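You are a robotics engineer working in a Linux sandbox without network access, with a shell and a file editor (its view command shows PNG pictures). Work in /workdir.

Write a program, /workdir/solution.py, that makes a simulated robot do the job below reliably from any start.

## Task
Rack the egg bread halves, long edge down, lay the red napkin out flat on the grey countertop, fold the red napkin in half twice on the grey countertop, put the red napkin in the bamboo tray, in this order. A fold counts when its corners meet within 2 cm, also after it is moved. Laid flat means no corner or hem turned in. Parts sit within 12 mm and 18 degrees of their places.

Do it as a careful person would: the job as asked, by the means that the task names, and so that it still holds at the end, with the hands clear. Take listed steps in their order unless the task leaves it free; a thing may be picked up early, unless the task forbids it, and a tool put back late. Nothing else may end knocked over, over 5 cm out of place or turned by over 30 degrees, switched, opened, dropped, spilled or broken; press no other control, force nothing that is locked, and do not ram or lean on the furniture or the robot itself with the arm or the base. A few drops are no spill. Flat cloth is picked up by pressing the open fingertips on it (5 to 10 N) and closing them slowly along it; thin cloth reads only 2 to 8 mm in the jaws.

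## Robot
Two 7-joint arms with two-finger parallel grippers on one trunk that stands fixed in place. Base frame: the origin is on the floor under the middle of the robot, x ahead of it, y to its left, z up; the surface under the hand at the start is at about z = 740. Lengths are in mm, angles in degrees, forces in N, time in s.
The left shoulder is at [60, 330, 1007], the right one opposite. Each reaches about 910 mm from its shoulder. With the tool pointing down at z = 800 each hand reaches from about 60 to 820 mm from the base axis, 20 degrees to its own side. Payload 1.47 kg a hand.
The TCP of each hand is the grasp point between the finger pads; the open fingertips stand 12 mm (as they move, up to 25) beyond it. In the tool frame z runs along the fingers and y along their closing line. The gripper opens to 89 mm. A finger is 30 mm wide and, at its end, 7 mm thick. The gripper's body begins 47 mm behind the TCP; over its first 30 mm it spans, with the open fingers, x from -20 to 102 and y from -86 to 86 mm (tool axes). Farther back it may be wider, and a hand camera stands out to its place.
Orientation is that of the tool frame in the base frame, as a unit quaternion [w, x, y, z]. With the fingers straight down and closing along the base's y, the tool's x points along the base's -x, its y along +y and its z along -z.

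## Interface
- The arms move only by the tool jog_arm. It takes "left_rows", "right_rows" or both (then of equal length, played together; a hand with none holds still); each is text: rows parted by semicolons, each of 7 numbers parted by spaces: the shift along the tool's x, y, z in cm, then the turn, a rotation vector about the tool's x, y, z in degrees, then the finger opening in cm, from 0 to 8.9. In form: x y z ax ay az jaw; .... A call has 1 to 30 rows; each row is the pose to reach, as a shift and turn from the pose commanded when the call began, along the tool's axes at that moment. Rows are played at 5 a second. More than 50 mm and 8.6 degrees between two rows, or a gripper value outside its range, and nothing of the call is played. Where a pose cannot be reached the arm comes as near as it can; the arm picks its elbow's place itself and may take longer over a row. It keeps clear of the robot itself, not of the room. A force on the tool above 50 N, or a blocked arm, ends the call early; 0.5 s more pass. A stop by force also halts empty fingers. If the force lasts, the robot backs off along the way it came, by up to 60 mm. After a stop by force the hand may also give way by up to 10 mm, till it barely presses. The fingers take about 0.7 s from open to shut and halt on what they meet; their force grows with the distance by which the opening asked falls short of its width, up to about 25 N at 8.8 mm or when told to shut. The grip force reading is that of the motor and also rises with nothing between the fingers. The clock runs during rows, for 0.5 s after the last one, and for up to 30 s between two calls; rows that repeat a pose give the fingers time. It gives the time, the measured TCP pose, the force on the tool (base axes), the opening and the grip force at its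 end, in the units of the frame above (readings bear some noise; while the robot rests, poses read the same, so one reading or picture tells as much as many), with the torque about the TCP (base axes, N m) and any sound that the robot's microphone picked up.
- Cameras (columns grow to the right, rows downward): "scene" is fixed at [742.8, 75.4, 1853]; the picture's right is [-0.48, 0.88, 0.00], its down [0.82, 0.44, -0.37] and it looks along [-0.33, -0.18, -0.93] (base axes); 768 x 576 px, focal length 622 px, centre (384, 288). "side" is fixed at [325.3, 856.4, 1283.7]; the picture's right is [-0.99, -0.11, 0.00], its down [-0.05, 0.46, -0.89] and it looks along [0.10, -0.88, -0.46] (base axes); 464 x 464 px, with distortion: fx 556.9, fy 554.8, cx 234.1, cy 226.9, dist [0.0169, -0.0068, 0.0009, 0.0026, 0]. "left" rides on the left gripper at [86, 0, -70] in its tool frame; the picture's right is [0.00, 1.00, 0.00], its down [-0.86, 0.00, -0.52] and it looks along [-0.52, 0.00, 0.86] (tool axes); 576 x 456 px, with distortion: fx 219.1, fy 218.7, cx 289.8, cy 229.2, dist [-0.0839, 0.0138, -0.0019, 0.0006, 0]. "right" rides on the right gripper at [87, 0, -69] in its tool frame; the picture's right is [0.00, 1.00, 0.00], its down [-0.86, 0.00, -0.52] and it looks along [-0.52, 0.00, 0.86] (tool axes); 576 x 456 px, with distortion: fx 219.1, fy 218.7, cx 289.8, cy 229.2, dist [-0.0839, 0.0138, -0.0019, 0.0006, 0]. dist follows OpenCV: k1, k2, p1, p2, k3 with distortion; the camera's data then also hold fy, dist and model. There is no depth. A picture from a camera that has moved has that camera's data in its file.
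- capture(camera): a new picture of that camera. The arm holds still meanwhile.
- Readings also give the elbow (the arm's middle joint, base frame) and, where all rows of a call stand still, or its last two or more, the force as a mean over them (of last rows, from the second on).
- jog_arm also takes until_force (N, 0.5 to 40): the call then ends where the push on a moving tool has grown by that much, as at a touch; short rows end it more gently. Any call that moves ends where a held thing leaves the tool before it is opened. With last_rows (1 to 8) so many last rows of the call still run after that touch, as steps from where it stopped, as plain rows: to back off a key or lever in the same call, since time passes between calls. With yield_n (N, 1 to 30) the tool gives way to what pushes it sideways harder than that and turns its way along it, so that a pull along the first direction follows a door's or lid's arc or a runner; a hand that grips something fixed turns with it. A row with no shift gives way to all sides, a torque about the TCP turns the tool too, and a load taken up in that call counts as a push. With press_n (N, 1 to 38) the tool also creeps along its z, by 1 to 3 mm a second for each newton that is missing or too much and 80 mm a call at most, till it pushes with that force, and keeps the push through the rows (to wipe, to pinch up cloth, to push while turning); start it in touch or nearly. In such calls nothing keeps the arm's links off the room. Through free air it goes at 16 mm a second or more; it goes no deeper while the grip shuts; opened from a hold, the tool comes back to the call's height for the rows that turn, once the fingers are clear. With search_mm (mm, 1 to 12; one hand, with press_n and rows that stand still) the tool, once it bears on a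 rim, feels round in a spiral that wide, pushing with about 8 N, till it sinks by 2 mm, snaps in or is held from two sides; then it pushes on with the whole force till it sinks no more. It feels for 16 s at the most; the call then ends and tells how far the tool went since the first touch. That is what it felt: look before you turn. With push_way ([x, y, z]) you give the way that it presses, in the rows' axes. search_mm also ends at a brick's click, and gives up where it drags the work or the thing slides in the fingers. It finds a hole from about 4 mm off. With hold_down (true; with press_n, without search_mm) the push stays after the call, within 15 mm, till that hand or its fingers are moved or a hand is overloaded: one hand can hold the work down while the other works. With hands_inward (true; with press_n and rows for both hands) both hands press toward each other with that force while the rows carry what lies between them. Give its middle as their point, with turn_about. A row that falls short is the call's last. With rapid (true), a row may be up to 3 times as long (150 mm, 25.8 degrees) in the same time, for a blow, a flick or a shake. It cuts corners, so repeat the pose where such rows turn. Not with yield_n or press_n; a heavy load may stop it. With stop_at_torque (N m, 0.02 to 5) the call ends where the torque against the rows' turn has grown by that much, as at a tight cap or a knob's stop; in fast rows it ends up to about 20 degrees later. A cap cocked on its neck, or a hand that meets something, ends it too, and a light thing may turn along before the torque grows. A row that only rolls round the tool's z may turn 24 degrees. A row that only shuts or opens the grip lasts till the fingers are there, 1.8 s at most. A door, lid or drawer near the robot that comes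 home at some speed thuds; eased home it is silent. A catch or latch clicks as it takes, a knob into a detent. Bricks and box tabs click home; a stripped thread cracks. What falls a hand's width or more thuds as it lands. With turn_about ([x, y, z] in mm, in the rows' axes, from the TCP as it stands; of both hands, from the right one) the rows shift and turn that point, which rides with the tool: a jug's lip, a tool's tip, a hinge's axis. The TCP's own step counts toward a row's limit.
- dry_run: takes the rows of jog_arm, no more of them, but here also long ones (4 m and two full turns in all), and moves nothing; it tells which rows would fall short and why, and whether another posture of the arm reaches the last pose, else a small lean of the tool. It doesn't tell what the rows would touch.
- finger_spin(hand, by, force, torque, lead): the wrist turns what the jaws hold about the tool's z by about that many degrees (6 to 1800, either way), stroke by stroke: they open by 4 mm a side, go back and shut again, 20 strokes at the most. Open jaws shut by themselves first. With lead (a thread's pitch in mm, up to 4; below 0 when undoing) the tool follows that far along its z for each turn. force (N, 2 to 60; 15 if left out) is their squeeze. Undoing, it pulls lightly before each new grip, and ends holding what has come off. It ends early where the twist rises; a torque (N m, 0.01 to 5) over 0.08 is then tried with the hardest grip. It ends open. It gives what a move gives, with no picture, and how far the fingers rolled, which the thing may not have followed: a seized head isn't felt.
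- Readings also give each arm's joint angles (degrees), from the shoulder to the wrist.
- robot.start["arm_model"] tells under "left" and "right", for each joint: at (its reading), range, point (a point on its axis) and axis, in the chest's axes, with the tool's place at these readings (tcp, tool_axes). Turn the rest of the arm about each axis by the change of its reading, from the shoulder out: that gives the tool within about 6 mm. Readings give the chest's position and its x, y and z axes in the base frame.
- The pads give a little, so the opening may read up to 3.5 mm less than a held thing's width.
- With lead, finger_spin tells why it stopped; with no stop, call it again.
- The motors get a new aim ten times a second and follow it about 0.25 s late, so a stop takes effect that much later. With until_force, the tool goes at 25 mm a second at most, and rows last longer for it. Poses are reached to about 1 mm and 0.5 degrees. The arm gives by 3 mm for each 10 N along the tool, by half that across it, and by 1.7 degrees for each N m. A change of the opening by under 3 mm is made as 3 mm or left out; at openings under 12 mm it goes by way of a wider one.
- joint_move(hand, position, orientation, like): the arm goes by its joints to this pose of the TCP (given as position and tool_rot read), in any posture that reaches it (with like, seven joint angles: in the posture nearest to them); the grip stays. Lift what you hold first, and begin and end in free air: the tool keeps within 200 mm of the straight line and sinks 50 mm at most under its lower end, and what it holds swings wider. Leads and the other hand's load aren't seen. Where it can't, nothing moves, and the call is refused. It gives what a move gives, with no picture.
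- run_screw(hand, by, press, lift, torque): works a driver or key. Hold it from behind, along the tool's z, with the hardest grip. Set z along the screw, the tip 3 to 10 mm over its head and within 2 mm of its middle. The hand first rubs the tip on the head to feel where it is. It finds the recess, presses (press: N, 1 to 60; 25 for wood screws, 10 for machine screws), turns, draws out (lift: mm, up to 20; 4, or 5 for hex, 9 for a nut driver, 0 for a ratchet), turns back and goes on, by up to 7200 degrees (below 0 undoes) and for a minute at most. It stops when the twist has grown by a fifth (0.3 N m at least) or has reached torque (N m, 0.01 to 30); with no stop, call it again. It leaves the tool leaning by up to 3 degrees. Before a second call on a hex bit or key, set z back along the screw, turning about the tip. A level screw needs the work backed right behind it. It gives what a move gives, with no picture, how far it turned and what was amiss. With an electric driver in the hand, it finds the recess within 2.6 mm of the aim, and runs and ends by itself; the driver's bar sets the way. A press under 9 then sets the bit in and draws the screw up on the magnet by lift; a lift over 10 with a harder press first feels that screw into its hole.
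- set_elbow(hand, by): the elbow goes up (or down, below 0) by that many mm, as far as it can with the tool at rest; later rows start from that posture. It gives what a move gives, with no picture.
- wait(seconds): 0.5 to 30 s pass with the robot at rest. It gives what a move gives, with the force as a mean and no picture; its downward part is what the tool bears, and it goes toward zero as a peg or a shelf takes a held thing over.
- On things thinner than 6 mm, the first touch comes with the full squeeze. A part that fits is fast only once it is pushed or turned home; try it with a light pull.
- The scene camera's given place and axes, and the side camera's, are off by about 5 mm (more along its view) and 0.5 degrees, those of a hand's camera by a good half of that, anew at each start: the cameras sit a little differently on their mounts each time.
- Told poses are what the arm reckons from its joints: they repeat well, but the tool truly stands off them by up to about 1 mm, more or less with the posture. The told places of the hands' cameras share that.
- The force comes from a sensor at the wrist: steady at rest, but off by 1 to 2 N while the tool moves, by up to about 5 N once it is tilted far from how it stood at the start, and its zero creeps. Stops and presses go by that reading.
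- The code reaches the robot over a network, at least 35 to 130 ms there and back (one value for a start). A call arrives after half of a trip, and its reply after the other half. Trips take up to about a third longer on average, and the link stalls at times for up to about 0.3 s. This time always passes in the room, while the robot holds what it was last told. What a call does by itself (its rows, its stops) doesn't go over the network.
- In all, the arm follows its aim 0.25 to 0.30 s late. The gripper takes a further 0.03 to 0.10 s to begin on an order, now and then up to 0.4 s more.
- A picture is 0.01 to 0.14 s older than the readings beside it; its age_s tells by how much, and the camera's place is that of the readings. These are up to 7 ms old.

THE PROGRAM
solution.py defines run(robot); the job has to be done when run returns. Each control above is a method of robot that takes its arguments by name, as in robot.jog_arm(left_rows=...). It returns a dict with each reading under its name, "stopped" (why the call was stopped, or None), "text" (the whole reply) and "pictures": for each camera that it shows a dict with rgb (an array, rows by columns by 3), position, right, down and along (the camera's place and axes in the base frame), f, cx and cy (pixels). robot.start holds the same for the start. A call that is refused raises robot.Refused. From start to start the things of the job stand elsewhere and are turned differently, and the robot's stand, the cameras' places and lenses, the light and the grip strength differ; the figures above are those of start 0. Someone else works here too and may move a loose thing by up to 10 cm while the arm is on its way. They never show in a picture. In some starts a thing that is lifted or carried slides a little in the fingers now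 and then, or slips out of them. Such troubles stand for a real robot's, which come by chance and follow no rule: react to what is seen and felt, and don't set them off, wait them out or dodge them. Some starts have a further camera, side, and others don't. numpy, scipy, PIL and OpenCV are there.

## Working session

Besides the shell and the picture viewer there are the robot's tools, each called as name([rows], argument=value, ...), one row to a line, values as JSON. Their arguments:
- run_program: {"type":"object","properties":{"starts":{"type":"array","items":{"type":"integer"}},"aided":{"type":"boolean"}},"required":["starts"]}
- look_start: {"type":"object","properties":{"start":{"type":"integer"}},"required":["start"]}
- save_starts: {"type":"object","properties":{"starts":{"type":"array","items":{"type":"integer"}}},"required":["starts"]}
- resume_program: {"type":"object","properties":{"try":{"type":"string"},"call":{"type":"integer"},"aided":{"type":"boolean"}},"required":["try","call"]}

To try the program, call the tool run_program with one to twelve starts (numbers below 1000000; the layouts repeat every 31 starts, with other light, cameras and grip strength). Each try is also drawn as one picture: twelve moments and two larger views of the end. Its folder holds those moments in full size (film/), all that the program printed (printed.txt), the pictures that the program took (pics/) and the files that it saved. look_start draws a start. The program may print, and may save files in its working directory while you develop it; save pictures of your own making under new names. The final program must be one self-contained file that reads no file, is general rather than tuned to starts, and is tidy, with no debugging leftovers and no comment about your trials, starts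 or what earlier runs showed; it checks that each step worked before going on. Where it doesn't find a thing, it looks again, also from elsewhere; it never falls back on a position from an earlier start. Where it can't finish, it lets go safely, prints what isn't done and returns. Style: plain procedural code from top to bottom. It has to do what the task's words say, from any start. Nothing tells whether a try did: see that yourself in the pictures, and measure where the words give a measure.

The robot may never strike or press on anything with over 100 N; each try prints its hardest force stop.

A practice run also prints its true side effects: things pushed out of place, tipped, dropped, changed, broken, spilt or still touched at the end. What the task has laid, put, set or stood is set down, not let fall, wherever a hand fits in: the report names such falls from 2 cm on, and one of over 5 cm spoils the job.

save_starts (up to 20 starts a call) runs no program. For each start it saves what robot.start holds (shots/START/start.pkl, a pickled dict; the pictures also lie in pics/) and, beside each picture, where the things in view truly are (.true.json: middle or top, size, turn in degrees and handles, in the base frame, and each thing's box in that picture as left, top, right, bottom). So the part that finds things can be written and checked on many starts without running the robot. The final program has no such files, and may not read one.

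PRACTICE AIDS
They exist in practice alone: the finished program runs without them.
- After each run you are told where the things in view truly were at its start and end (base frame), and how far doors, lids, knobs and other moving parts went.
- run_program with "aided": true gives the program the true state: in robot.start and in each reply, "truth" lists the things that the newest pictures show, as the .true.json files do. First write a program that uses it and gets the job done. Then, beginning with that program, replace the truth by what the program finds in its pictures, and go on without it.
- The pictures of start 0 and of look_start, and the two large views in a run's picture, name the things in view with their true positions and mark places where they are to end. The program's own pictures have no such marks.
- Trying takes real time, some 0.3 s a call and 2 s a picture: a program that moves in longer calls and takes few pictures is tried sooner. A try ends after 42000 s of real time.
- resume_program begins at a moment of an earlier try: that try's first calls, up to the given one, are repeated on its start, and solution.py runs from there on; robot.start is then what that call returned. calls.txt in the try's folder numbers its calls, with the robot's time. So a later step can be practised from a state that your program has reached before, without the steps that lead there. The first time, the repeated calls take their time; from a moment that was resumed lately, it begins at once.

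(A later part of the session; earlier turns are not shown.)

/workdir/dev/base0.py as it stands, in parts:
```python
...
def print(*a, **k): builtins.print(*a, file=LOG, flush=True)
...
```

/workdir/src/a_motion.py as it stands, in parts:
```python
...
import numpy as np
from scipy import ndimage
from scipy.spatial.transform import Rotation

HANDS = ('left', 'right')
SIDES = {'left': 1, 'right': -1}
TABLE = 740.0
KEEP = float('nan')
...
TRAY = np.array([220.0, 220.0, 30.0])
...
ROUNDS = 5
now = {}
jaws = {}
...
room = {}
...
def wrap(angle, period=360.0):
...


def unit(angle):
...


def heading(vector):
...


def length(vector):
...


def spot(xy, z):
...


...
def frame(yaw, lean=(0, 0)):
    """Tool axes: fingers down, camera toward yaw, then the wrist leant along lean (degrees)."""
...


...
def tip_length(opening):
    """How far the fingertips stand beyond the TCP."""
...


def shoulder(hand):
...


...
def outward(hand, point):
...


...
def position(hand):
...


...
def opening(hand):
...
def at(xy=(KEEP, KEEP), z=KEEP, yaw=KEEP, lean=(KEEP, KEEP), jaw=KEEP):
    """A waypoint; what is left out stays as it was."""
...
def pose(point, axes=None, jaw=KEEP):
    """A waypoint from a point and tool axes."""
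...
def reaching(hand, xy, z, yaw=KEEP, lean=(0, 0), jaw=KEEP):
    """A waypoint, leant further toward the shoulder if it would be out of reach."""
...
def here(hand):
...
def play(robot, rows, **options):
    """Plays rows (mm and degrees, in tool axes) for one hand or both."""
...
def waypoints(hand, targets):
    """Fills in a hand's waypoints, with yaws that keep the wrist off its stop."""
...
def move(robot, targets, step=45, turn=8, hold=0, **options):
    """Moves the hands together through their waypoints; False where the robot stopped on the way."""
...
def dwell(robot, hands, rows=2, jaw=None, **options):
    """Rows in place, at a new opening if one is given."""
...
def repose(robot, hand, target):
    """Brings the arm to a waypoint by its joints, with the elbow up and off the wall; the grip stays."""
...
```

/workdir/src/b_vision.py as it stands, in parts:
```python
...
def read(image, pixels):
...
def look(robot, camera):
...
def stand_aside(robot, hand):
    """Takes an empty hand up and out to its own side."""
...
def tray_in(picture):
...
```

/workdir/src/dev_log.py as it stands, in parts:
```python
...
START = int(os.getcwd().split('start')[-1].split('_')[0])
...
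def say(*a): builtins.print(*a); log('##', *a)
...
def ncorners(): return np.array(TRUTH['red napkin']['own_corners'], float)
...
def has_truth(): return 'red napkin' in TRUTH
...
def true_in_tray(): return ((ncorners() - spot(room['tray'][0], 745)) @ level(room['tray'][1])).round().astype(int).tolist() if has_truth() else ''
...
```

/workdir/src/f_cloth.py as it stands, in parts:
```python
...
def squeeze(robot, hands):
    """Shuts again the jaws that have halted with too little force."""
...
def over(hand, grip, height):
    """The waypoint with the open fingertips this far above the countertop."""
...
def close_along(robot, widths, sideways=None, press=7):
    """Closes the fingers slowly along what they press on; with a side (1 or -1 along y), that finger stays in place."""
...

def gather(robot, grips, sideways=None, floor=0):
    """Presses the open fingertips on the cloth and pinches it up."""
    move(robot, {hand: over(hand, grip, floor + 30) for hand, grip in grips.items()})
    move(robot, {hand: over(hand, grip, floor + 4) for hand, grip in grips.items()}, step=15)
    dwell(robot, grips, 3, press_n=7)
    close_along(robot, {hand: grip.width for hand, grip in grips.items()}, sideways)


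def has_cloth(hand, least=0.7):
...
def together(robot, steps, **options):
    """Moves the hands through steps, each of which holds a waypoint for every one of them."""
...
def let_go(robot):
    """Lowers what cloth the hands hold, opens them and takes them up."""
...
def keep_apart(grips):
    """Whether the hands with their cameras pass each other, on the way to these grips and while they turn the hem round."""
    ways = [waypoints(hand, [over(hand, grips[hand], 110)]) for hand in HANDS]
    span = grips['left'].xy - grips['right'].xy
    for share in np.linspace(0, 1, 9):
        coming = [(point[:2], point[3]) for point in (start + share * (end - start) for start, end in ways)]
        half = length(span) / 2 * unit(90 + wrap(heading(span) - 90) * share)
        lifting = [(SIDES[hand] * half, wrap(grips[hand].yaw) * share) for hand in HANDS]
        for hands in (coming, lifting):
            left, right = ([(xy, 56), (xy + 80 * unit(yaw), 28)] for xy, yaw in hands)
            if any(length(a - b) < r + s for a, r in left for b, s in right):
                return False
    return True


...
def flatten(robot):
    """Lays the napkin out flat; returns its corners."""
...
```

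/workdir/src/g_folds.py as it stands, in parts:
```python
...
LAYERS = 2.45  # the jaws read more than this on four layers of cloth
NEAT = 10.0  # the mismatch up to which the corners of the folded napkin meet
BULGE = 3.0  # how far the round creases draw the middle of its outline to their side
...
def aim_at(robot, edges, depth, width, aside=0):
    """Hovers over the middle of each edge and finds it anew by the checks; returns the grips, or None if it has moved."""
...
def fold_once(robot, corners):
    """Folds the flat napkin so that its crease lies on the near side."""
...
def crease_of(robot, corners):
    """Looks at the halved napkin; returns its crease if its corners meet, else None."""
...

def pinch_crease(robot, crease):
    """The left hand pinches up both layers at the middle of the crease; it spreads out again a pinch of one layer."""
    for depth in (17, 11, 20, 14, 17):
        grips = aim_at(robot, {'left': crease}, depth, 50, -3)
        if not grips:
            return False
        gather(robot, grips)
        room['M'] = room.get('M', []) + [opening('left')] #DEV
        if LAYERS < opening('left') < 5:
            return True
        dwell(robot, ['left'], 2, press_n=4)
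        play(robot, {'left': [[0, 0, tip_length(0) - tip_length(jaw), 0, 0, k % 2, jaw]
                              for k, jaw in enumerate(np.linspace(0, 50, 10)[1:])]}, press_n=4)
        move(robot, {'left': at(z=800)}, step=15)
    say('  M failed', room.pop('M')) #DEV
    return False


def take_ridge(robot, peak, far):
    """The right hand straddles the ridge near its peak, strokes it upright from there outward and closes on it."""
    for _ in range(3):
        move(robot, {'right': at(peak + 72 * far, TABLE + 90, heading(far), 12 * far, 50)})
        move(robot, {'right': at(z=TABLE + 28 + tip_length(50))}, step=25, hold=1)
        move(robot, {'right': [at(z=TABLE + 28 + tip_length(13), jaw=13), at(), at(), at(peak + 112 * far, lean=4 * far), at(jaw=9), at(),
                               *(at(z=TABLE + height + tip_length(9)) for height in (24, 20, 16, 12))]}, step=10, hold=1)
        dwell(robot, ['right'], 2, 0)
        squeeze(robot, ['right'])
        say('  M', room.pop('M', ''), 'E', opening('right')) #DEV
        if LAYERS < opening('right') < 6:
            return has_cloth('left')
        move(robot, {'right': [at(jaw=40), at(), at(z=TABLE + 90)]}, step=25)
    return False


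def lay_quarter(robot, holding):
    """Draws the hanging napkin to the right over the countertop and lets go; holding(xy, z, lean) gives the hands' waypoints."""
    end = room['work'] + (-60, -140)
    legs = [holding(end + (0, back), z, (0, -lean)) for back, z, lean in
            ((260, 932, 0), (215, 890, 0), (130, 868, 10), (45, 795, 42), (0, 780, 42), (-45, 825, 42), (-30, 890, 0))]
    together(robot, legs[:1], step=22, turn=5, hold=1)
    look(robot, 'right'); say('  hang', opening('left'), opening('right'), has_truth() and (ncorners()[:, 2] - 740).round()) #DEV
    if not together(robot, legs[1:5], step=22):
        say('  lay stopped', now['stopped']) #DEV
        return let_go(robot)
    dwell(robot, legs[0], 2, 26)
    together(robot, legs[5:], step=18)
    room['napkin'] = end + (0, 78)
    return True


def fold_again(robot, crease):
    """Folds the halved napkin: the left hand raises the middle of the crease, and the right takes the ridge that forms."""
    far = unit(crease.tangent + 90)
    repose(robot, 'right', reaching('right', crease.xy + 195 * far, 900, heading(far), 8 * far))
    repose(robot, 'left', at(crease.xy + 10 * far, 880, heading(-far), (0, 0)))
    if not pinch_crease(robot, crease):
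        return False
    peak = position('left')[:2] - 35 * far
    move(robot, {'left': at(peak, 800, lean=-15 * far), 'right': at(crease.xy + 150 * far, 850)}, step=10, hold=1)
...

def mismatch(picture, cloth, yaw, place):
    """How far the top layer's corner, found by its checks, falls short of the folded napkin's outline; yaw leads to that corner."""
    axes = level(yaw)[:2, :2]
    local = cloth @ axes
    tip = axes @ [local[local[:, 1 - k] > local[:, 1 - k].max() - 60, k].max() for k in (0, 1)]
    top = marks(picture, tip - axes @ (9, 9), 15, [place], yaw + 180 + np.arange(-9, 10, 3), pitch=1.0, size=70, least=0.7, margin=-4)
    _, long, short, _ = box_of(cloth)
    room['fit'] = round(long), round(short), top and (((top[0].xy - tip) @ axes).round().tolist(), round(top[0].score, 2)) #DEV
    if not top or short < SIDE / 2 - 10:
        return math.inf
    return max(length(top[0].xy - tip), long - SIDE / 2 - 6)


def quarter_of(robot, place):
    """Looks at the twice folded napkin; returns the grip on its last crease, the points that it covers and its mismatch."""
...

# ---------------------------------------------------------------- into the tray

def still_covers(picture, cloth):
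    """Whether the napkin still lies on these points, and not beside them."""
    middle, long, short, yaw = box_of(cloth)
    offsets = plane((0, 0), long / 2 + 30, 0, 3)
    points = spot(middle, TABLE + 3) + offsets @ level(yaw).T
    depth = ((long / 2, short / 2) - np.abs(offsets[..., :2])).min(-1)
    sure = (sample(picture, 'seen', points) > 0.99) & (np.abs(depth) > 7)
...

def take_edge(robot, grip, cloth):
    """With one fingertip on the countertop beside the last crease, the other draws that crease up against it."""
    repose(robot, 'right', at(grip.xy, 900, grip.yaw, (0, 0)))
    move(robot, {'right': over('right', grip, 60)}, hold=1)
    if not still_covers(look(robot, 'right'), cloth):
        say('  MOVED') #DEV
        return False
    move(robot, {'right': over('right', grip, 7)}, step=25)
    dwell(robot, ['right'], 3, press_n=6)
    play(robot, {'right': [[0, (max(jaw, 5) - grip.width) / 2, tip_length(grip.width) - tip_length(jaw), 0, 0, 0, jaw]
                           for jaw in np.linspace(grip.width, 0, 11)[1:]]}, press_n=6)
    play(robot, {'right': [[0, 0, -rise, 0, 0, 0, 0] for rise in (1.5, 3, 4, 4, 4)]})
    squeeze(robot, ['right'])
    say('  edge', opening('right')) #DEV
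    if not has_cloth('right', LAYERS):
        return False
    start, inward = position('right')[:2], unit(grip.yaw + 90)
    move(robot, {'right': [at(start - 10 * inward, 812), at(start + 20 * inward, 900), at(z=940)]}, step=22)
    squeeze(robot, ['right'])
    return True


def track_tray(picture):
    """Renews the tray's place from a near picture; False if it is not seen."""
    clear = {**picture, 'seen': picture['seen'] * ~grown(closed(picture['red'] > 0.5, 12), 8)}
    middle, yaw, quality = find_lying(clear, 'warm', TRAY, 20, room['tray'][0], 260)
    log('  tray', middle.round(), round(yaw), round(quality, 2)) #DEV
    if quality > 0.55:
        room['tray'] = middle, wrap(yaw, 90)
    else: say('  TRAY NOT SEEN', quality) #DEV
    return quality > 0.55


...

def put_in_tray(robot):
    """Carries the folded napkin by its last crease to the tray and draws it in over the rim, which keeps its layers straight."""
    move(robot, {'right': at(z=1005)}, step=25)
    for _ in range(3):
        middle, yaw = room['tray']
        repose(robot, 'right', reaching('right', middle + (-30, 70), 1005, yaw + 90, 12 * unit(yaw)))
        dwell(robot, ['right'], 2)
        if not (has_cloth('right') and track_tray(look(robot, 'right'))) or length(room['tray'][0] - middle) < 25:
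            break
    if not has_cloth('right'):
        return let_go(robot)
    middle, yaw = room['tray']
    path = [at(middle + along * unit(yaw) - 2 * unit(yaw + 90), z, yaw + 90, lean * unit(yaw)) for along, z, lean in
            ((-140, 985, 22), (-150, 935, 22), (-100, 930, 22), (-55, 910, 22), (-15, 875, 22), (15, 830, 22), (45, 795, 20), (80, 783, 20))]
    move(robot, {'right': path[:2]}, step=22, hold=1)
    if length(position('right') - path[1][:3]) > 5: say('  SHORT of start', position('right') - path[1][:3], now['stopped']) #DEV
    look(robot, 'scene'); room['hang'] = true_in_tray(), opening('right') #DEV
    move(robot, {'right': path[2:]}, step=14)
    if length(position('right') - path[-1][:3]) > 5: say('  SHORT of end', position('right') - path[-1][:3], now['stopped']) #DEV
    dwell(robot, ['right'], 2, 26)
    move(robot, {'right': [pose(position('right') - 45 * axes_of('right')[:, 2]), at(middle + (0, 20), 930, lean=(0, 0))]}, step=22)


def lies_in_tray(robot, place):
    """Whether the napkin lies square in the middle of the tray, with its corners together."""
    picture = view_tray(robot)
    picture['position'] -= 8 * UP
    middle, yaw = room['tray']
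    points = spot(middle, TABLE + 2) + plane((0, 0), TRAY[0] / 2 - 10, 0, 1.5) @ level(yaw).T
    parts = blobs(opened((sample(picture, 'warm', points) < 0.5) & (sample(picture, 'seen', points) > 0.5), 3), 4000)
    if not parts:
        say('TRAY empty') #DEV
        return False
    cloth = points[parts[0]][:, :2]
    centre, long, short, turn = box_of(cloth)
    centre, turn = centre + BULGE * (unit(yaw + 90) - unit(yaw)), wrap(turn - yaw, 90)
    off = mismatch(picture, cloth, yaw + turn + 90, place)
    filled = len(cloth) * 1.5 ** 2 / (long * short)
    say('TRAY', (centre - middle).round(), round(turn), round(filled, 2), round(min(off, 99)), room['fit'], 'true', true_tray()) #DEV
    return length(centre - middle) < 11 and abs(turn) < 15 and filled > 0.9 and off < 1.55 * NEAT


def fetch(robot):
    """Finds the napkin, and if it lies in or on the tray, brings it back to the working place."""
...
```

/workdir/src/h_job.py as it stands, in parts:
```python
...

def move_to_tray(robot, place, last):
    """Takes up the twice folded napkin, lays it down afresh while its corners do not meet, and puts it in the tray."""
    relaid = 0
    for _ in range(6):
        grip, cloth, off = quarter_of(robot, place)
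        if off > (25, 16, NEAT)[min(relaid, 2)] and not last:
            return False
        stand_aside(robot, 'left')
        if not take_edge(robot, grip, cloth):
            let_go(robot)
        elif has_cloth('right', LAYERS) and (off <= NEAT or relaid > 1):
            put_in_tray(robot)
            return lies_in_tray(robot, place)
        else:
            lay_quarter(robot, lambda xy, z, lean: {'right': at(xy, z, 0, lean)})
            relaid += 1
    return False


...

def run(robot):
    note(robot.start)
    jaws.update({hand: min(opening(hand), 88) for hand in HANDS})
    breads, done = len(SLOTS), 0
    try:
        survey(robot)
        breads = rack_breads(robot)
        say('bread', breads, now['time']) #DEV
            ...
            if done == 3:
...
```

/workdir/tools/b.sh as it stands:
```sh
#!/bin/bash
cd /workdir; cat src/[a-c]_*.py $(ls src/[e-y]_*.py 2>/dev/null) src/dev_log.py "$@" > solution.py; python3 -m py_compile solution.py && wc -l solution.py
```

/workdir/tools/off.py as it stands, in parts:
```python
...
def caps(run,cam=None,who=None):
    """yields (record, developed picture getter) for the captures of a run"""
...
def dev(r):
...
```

View /workdir/view/a.png

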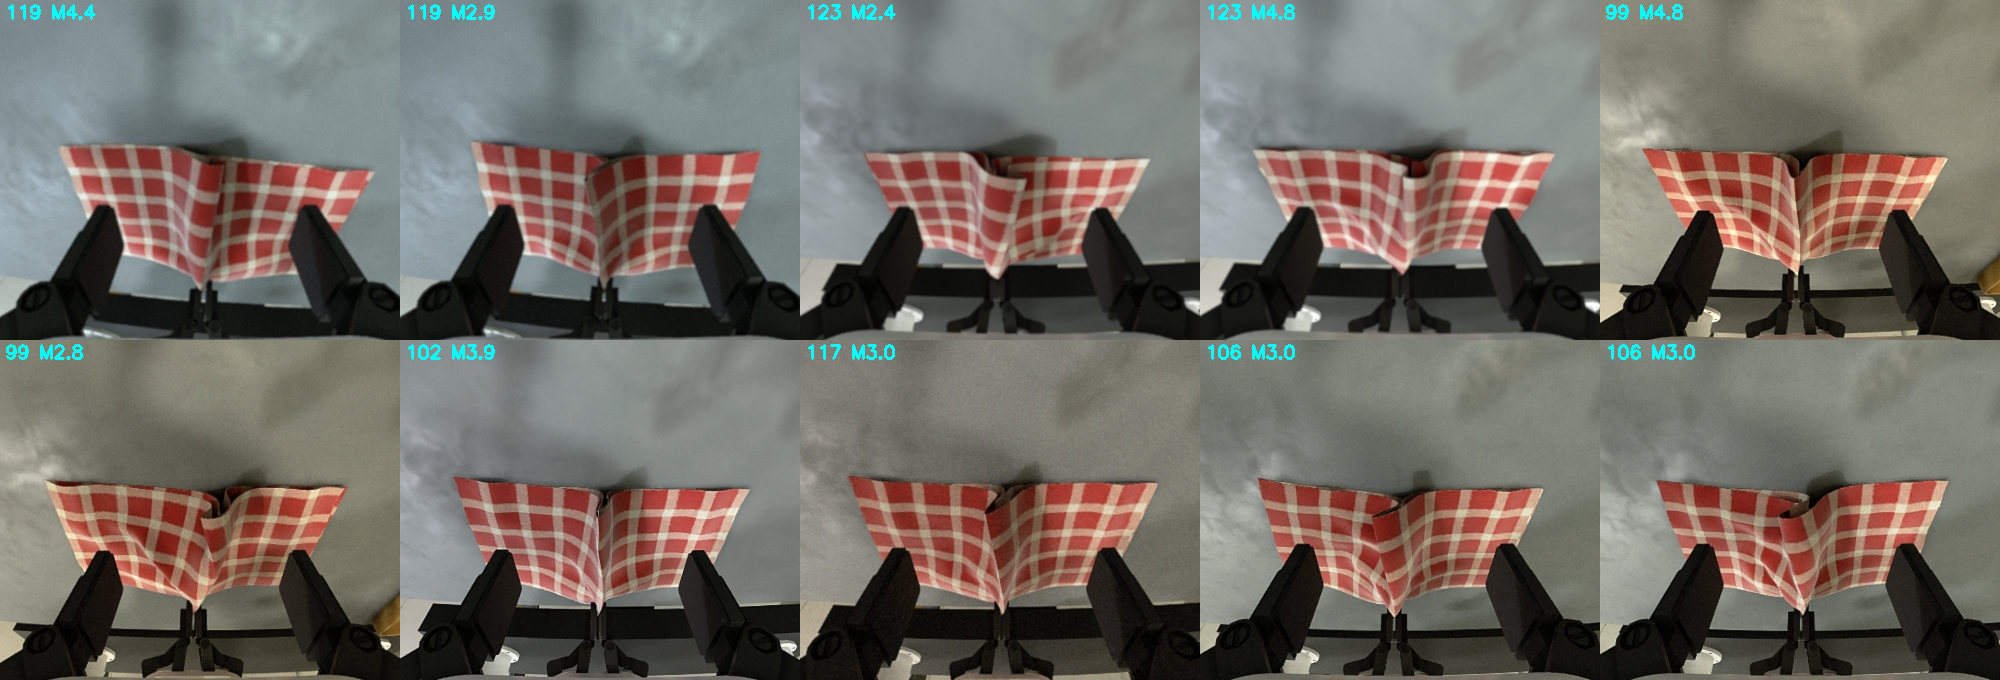

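```bash
cd /workdir; cp -r src src_037; python3 - <<'E'
import re
p='src/g_folds.py'; s=open(p).read()

# --- pinch_crease: follow the drift
old=s[s.index("def pinch_crease"):s.index("def take_ridge")]
new='''def pinch_crease(robot, crease):
    """The left hand pinches up both layers at the middle of the crease; it spreads out again a pinch of one layer."""
    along, aside = unit(crease.tangent), -3
    for depth in (17, 11, 20, 14, 17):
        grips = aim_at(robot, {'left': crease}, depth, 50, aside)
        if not grips:
            return False
        crease = crease._replace(xy=crease.xy + ((grips['left'].xy - crease.xy) @ along - aside) * along)
        gather(robot, grips, press=PRESS())
        room['M'] = room.get('M', []) + [opening('left')] #DEV
        if LAYERS < opening('left') < 5:
            return True
        look(robot, 'left'); look(robot, 'right') #DEV
        dwell(robot, ['left'], 2, press_n=4)
        play(robot, {'left': [[0, 0, tip_length(0) - tip_length(jaw), 0, 0, k % 2, jaw]
                              for k, jaw in enumerate(np.linspace(0, 50, 10)[1:])]}, press_n=4)
        move(robot, {'left': at(z=800)}, step=15)
    say('  M failed', room.pop('M')) #DEV
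    return False


'''
s=s.replace(old,new)

old=s[s.index("def take_ridge"):s.index("def mismatch")]
new='''def take_ridge(robot, peak, far):
    """The right hand straddles the ridge near its peak, strokes it upright from there outward and closes on it."""
    for lowest in (12, 9, 6):
        move(robot, {'right': at(peak + 72 * far, TABLE + 90, heading(far), 12 * far, 50)})
        move(robot, {'right': at(z=TABLE + 28 + tip_length(50))}, step=25, hold=1)
        move(robot, {'right': [at(z=TABLE + 28 + tip_length(13), jaw=13), at(), at(), at(peak + 112 * far, lean=4 * far), at(jaw=9), at(),
                               *(at(z=TABLE + height + tip_length(9)) for height in np.linspace(28, lowest, 5)[1:])]}, step=10, hold=1)
        dwell(robot, ['right'], 2, 0)
        squeeze(robot, ['right'])
        say('  M', room.pop('M', ''), 'E', opening('right')) #DEV
        if LAYERS < opening('right') < 6:
            return has_cloth('left')
        too_low = opening('right') < LAYERS
        move(robot, {'right': [at(jaw=40), at(), at(z=TABLE + 90)]}, step=25)
        if too_low:
            move(robot, {'left': at(z=position('left')[2] + 12)}, step=6)
    return False


def fold_again(robot, crease):
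    """Folds the halved napkin: the left hand raises the middle of the crease, and the right takes the ridge that forms."""
    far = unit(crease.tangent + 90)
    repose(robot, 'right', reaching('right', crease.xy + 195 * far, 900, heading(far), 8 * far))
    repose(robot, 'left', at(crease.xy + 10 * far, 880, heading(-far), (0, 0)))
    if not pinch_crease(robot, crease):
        return False
    peak = position('left')[:2] - 35 * far
    move(robot, {'left': at(peak, 800, lean=-15 * far), 'right': at(crease.xy + 150 * far, 850)}, step=10, hold=1)
    look(robot, 'right') #DEV
    if not (has_cloth('left') and take_ridge(robot, peak, far)):
        say('  no ridge', opening('left'), opening('right')) #DEV
        return let_go(robot)
    span = position('left') - position('right')
    slope = math.degrees(math.asin(span[2] / length(span)))
    rest, gap = length(span) * unit(0.4 * slope)[::-1]
    leans = {'left': -15 - 0.6 * slope, 'right': 4 - 0.6 * slope}

    def both(centre, z, lean, along=unit(0)):
        return {hand: at(centre - SIDES[hand] * gap / 2 * along, z + (hand == 'left') * rest * min((z - 770) / 90, 1),
                         heading(-SIDES[hand] * along), leans[hand] * along + (0, -lean)) for hand in HANDS}

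    end = room['work'] + (-60, -140)
    legs = [both(end + (0, back), z, lean) for back, z, lean in
            ((260, 932, 0), (215, 890, 0), (130, 868, 10), (45, 795, 42), (0, 780, 42), (-45, 825, 42), (-30, 890, 0))]
    together(robot, [both((position('left') + position('right'))[:2] / 2, 860, 0, far)], step=20)
    together(robot, legs[:1], step=22, turn=5, hold=1)
    look(robot, 'right'); say('  hang', opening('left'), opening('right'), has_truth() and (ncorners()[:, 2] - 740).round()) #DEV
    if not together(robot, legs[1:5], step=22):
        say('  lay stopped', now['stopped']) #DEV
        return let_go(robot)
    dwell(robot, HANDS, 2, 26)
    together(robot, legs[5:], step=18)
    move(robot, {'left': at(position('left')[:2] + (-20, 170), 940, -140, (0, 0)), 'right': at(position('right')[:2] + (20, 0), 920, lean=(0, 0))})
    room['napkin'] = end + (0, 78)
    return True


'''
s=s.replace(old,new)

s=s.replace('''# ---------------------------------------------------------------- into the tray

''','''# ---------------------------------------------------------------- into the tray
#
# Hung from one hand, the folded napkin would curl and its layers part. So it is towed, with its tail always borne up.

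TRAIL = 110.0  # how far behind the fingers the point lies about which the towed napkin turns


''')
old=s[s.index("def take_edge"):s.index("def track_tray")]
new='''def take_edge(robot, grip, cloth):
    """With one fingertip resting on the napkin, the other sweeps the last crease up against it; True if all layers are held."""
    repose(robot, 'right', at(grip.xy, 900, grip.yaw, (0, 0)))
    move(robot, {'right': over('right', grip, 60)}, hold=1)
    if not still_covers(look(robot, 'right'), cloth):
        say('  MOVED') #DEV
        return False
    move(robot, {'right': over('right', grip, 7)}, step=25)
    dwell(robot, ['right'], 3, press_n=6)
    play(robot, {'right': [[0, (max(jaw, 5) - grip.width) / 2, tip_length(grip.width) - tip_length(jaw), 0, 0, 0, jaw]
                           for jaw in np.linspace(grip.width, 0, 11)[1:]]}, press_n=6)
    play(robot, {'right': [[0, 0, -rise, 0, 0, 0, 0] for rise in (1.5, 3, 4, 4, 4)]})
    squeeze(robot, ['right'])
    say('  edge', opening('right')) #DEV
    if LAYERS < opening('right') < 6:
        return True
    dwell(robot, ['right'], 2, 26)
    move(robot, {'right': at(grip.xy, 820)}, step=15)
    return False


'''
s=s.replace(old,new)

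old=s[s.index("def put_in_tray"):s.index("def lies_in_tray")]
new='''def in_tray(left):
    """The point this far to the left on the line along which the fingers cross the tray."""
    middle, yaw = room['tray']
    return middle - 2 * unit(yaw) + left * unit(yaw + 90)


def tow_to_tray(robot):
    """Steers the held napkin over the countertop into line with the tray, and its front over the left rim."""
    seen = tray_in(look(robot, 'scene'))
    if seen and length(seen[0] - room['tray'][0]) > 30:
        say('  TRAY MOVED', seen, room['tray']) #DEV
        room['tray'] = seen
    start, behind = position('right')[:2], unit(here('right')[3] + 90)
    first, last = start + TRAIL * behind, in_tray(60 + TRAIL)
    run = abs(last[1] - first[1])
    track = CubicHermiteSpline([0, 1], [first, last], [-run * behind, -run * unit(room['tray'][1] + 90)])
    ways = {share: heading(track(share, 1)) for share in np.linspace(0, 1, 17)[1:]}
    path = [at(track(share) + TRAIL * unit(way), min(790 + 150 * share, 822), way + 90, (0, 0)) for share, way in ways.items()]
    move(robot, {'right': path}, step=18, turn=6, hold=1)


def lower_into_tray(robot):
    """Draws the napkin on till its tail is off the rim and lets go, with the wrist leant away from the wall."""
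    track_tray(look(robot, 'right'))
    room['hang'] = true_in_tray(), opening('right') #DEV
    yaw = room['tray'][1]

    def tips_at(left, height, lean, jaw=KEEP):
        axes = frame(yaw, lean * unit(yaw + 90))
        return pose(spot(in_tray(left), TABLE + height) - tip_length(0) * axes[:, 2], axes, jaw)

    path = [tips_at(0, 50, 4), tips_at(-45, 30, 11), tips_at(-72, 15, 13)]
    move(robot, {'right': path}, step=14)
    if length(position('right') - path[-1][:3]) > 5: say('  SHORT of end', position('right') - path[-1][:3], now['stopped']) #DEV
    dwell(robot, ['right'], 2, 18)
    move(robot, {'right': [tips_at(-75, 40, 13), tips_at(-70, 70, 13), at(in_tray(20), 930, lean=(0, 0))]}, step=15)


'''
s=s.replace(old,new)
s=s.replace("centre + BULGE * (unit(yaw + 90) - unit(yaw)), wrap(turn - yaw, 90)","centre + BULGE * (unit(yaw) + unit(yaw + 90)), wrap(turn - yaw, 90)")
s=s.replace("off = mismatch(picture, cloth, yaw + turn + 90, place)","off = mismatch(picture, cloth, yaw + turn, place)")
open(p,'w').write(s)

p='src/h_job.py'; s=open(p).read()
old=s[s.index("def move_to_tray"):s.index("def run(robot)")]
new='''def move_to_tray(robot, place, anyway):
    """Tows the twice folded napkin into the tray if its corners meet, or anyway; returns how many of its steps are then done."""
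    for _ in range(4):
        grip, cloth, off = quarter_of(robot, place)
        if off > NEAT and not anyway:
            return 1
        stand_aside(robot, 'left')
        if take_edge(robot, grip, cloth):
            tow_to_tray(robot)
            lower_into_tray(robot)
            return lies_in_tray(robot, place)
    return 1 + (off <= NEAT)


def napkin_round(robot, last):
    """Goes once through the napkin's steps, for as long as they work; returns how many of them are done."""
    fetch(robot)
    corners = flatten(robot)
    crease = fold_once(robot, corners) and crease_of(robot, corners)
    if not (crease and fold_again(robot, crease)):
        return 1
    return move_to_tray(robot, corners[2].place, last)


'''
s=s.replace(old,new)
open(p,'w').write(s)

p='src/g_folds.py'; s=open(p).read()
s=s.replace('''    """Whether the napkin lies square in the middle of the tray, with its corners together."""''','''    """How many of the napkin's steps hold: 2 with its corners together, 3 if it also lies square in the middle of the tray."""''')
s=s.replace('''        say('TRAY empty') #DEV
        return False''','''        say('TRAY empty') #DEV
        return 1''')
s=s.replace('''    return length(centre - middle) < 11 and abs(turn) < 15 and filled > 0.9 and off < 1.55 * NEAT''','''    if filled < 0.9 or off > 1.5 * NEAT:
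        return 1
    return 2 + (length(centre - middle) < 11 and abs(turn) < 15)''')
s=s.replace("def lies_in_tray","def steps_in_tray")
open(p,'w').write(s)
p='src/h_job.py'; s=open(p).read(); s=s.replace('lies_in_tray','steps_in_tray'); open(p,'w').write(s)

p='src/a_motion.py'; s=open(p).read(); s=s.replace("from scipy import ndimage\n","from scipy import ndimage\nfrom scipy.interpolate import CubicHermiteSpline\n"); open(p,'w').write(s)

p='src/f_cloth.py'; s=open(p).read()
s=s.replace("def gather(robot, grips, sideways=None, floor=0):","def gather(robot, grips, sideways=None, floor=0, press=7):")
s=s.replace("""    dwell(robot, grips, 3, press_n=7)
    close_along(robot, {hand: grip.width for hand, grip in grips.items()}, sideways)""","""    dwell(robot, grips, 3, press_n=press)
    close_along(robot, {hand: grip.width for hand, grip in grips.items()}, sideways, press)""")
open(p,'w').write(s)
E
cat > dev/g1.py <<'E'
CAP = 3100; ROUNDS = 1
ORDER = [130, 131, 132, 133, 137, 139, 140, 143, 147, 149, 150, 154]
def PRESS(): return (4, 11)[ORDER.index(START) % 2]
E
tools/b.sh dev/g1.py; python3 tools/chk.py; grep -B7 -A3 "^342 " runs/037_start106/log.txt | cut -c1-230
```

```text
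1735 solution.py
unused restore
336 4218s t=None view_napkin cap camera=left nap [[685,-31,743],[397,70,741],[358,262,741],[593,159,741]] 0.66
337 4220s t=None view_napkin cap camera=right nap [[685,-31,743],[397,70,741],[358,262,741],[593,159,741]] 0.66
view [0.34, '+1', 0.46, '-2', 0.7, '+1', 0.66] [83]
338 4252s t=623.1 lay_out jog  |l [659,-18,873] y-90 l0,-0 F[0.6,-0.6,-0.1] j40.3/0.1 q7=-51 |r [502,-12,874] y-96 l-0,0 F[-0.6,-0.6,-0.3] j39.6/0.1 q7=131
339 4256s t=624.1 gather jog  |l [659,-17,796] y-90 l-0,-0 F[0.7,-0.2,0.4] j40.3/0.0 q7=-50 |r [503,-12,795] y-96 l-0,0 F[-0.5,-0.3,0.0] j39.6/0.0 q7=131
340 4265s t=625.1 gather jog  |l [659,-18,767] y-90 l-0,0 F[0.2,-0.5,-0.5] j40.3/0.0 q7=-50 |r [502,-12,768] y-96 l0,-0 F[-0.3,-0.6,0.0] j39.6/0.0 q7=130
341 4282s t=626.3 gather jog press_n=7 |l [660,-19,765] y-90 l-0,0 F[-0.3,0.3,6.7] j40.7/0.9 q7=-50 T[-0.16,-0.06,0.01] |r [504,-11,766] y-96 l0,-0 F[-1.3,-1.4,7.3] j40.0/0.6 q7=130 T[0.02,-0.12,-0.01]
342 4323s t=628.5 close_along jog press_n=7 |l [651,-6,767] y-89 l-0,0 F[-3.6,-0.7,0.9] j5.9/3.2 q7=-48 T[-0.09,-0.04,0.02] |r [512,-1,767] y-94 l-0,-1 F[2.8,-0.4,0.5] j1.5/27.4 q7=128 T[0.15,-0.07,-0.03] STOP stopped in row 8 (ri
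343 4356s t=630.1 close_along jog  |l [651,-5,769] y-89 l-0,0 F[-7.2,-0.4,-0.2] j1.9/27.7 q7=-48 |r [513,-3,771] y-94 l-0,-1 F[6.4,-0.3,-0.2] j1.5/27.4 q7=128
344 4426s t=634.2 together jog  |l [389,145,1149] y-1 l25,0 F[0.1,-3.3,-0.3] j1.9/27.8 q7=25 |r [390,8,1150] y-0 l25,-0 F[-1.2,2.1,-0.1] j1.5/27.1 q7=46
345 4443s t=635.4 tauten jog until_force=2.5 |l [390,147,1150] y-1 l25,0 F[0.0,-2.1,-0.4] j1.9/27.9 q7=25 STOP stopped in row 3 (left hand): the force on the tool changed by as much as was asked; the c
```

```bash
cd /workdir; python3 - <<'E'
p='src/f_cloth.py'; s=open(p).read()
s=s.replace('''    """Whether the hands with their cameras pass each other, on the way to these grips and while they turn the hem round."""
''','''    """Whether the wrists and cameras pass each other, on the way to these grips and while they turn the hem round."""
    wrists = [[grip.xy, grip.xy - 76 * unit(outward(hand, grip.xy))] for hand, grip in grips.items()]
    if min(length(a - b) for a, b in itertools.product(*wrists)) < 112:
        return False
''')
open(p,'w').write(s)
E
sed -i 's/^ORDER = .*/ORDER = [130, 131, 151, 134, 137, 139, 140, 143, 147, 149, 150, 154]/' dev/g1.py
tools/b.sh dev/g1.py; cat > /tmp/t4.py <<'E'
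exec(open('/workdir/tools/off.py').read())
say=log=print
r=caps('037_start99',who='take_edge')[0]; dev(r); jaws.update(left=88,right=0)
now['right_position']=[476,-61,767]
def look(*a): return None
def tray_in(p): return None
def track_tray(p): pass
def true_in_tray(): pass
def dwell(*a): pass
def move(robot,t,**k):
    for w in waypoints('right',np.atleast_2d(t['right'])): print(w.round().tolist(), round(length(w[:2]-shoulder('right')[:2])))
print(room['tray'],room['wall']); tow_to_tray(None); lower_into_tray(None)
E
python3 /tmp/t4.py
```

```text
1738 solution.py
(array([ 326.5 , -364.85]), np.float64(1.875)) -482.6502248602767
[476.0, -61.0, 767.0, -0.0, 0.0, 0.0, 0.0] 495
[450.0, -73.0, 799.0, -13.0, 0.0, 0.0, 0.0] 466
[426.0, -82.0, 809.0, -23.0, 0.0, 0.0, 0.0] 442
[405.0, -91.0, 818.0, -31.0, 0.0, 0.0, 0.0] 420
[386.0, -100.0, 822.0, -36.0, 0.0, 0.0, 0.0] 399
[368.0, -111.0, 822.0, -40.0, 0.0, 0.0, 0.0] 378
[351.0, -124.0, 822.0, -43.0, 0.0, 0.0, 0.0] 357
[335.0, -137.0, 822.0, -44.0, 0.0, 0.0, 0.0] 336
[320.0, -152.0, 822.0, -44.0, 0.0, 0.0, 0.0] 315
[306.0, -168.0, 822.0, -44.0, 0.0, 0.0, 0.0] 294
[294.0, -185.0, 822.0, -42.0, 0.0, 0.0, 0.0] 275
[284.0, -203.0, 822.0, -40.0, 0.0, 0.0, 0.0] 257
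[278.0, -223.0, 822.0, -36.0, 0.0, 0.0, 0.0] 243
[277.0, -245.0, 822.0, -30.0, 0.0, 0.0, 0.0] 234
[284.0, -266.0, 822.0, -22.0, 0.0, 0.0, 0.0] 232
[299.0, -288.0, 822.0, -11.0, 0.0, 0.0, 0.0] 242
[323.0, -305.0, 822.0, 2.0, 0.0, 0.0, 0.0] 264
[476.0, -61.0, 767.0, -0.0, 0.0, 0.0, 0.0] 495
[324.0, -363.0, 815.0, 2.0, -0.0, 4.0, 0.0] 266
[326.0, -405.0, 794.0, 2.0, -0.0, 11.0, 0.0] 276
[327.0, -431.0, 779.0, 2.0, -0.0, 13.0, 0.0] 285
  SHORT of end [149.32450455 370.33723925 -12.00771094] None
[476.0, -61.0, 767.0, -0.0, 0.0, 0.0, 0.0] 495
[327.0, -434.0, 804.0, 2.0, -0.0, 13.0, 0.0] 286
[327.0, -429.0, 834.0, 2.0, -0.0, 13.0, 0.0] 284
[324.0, -345.0, 930.0, 2.0, 0.0, 0.0, 0.0] 264
```

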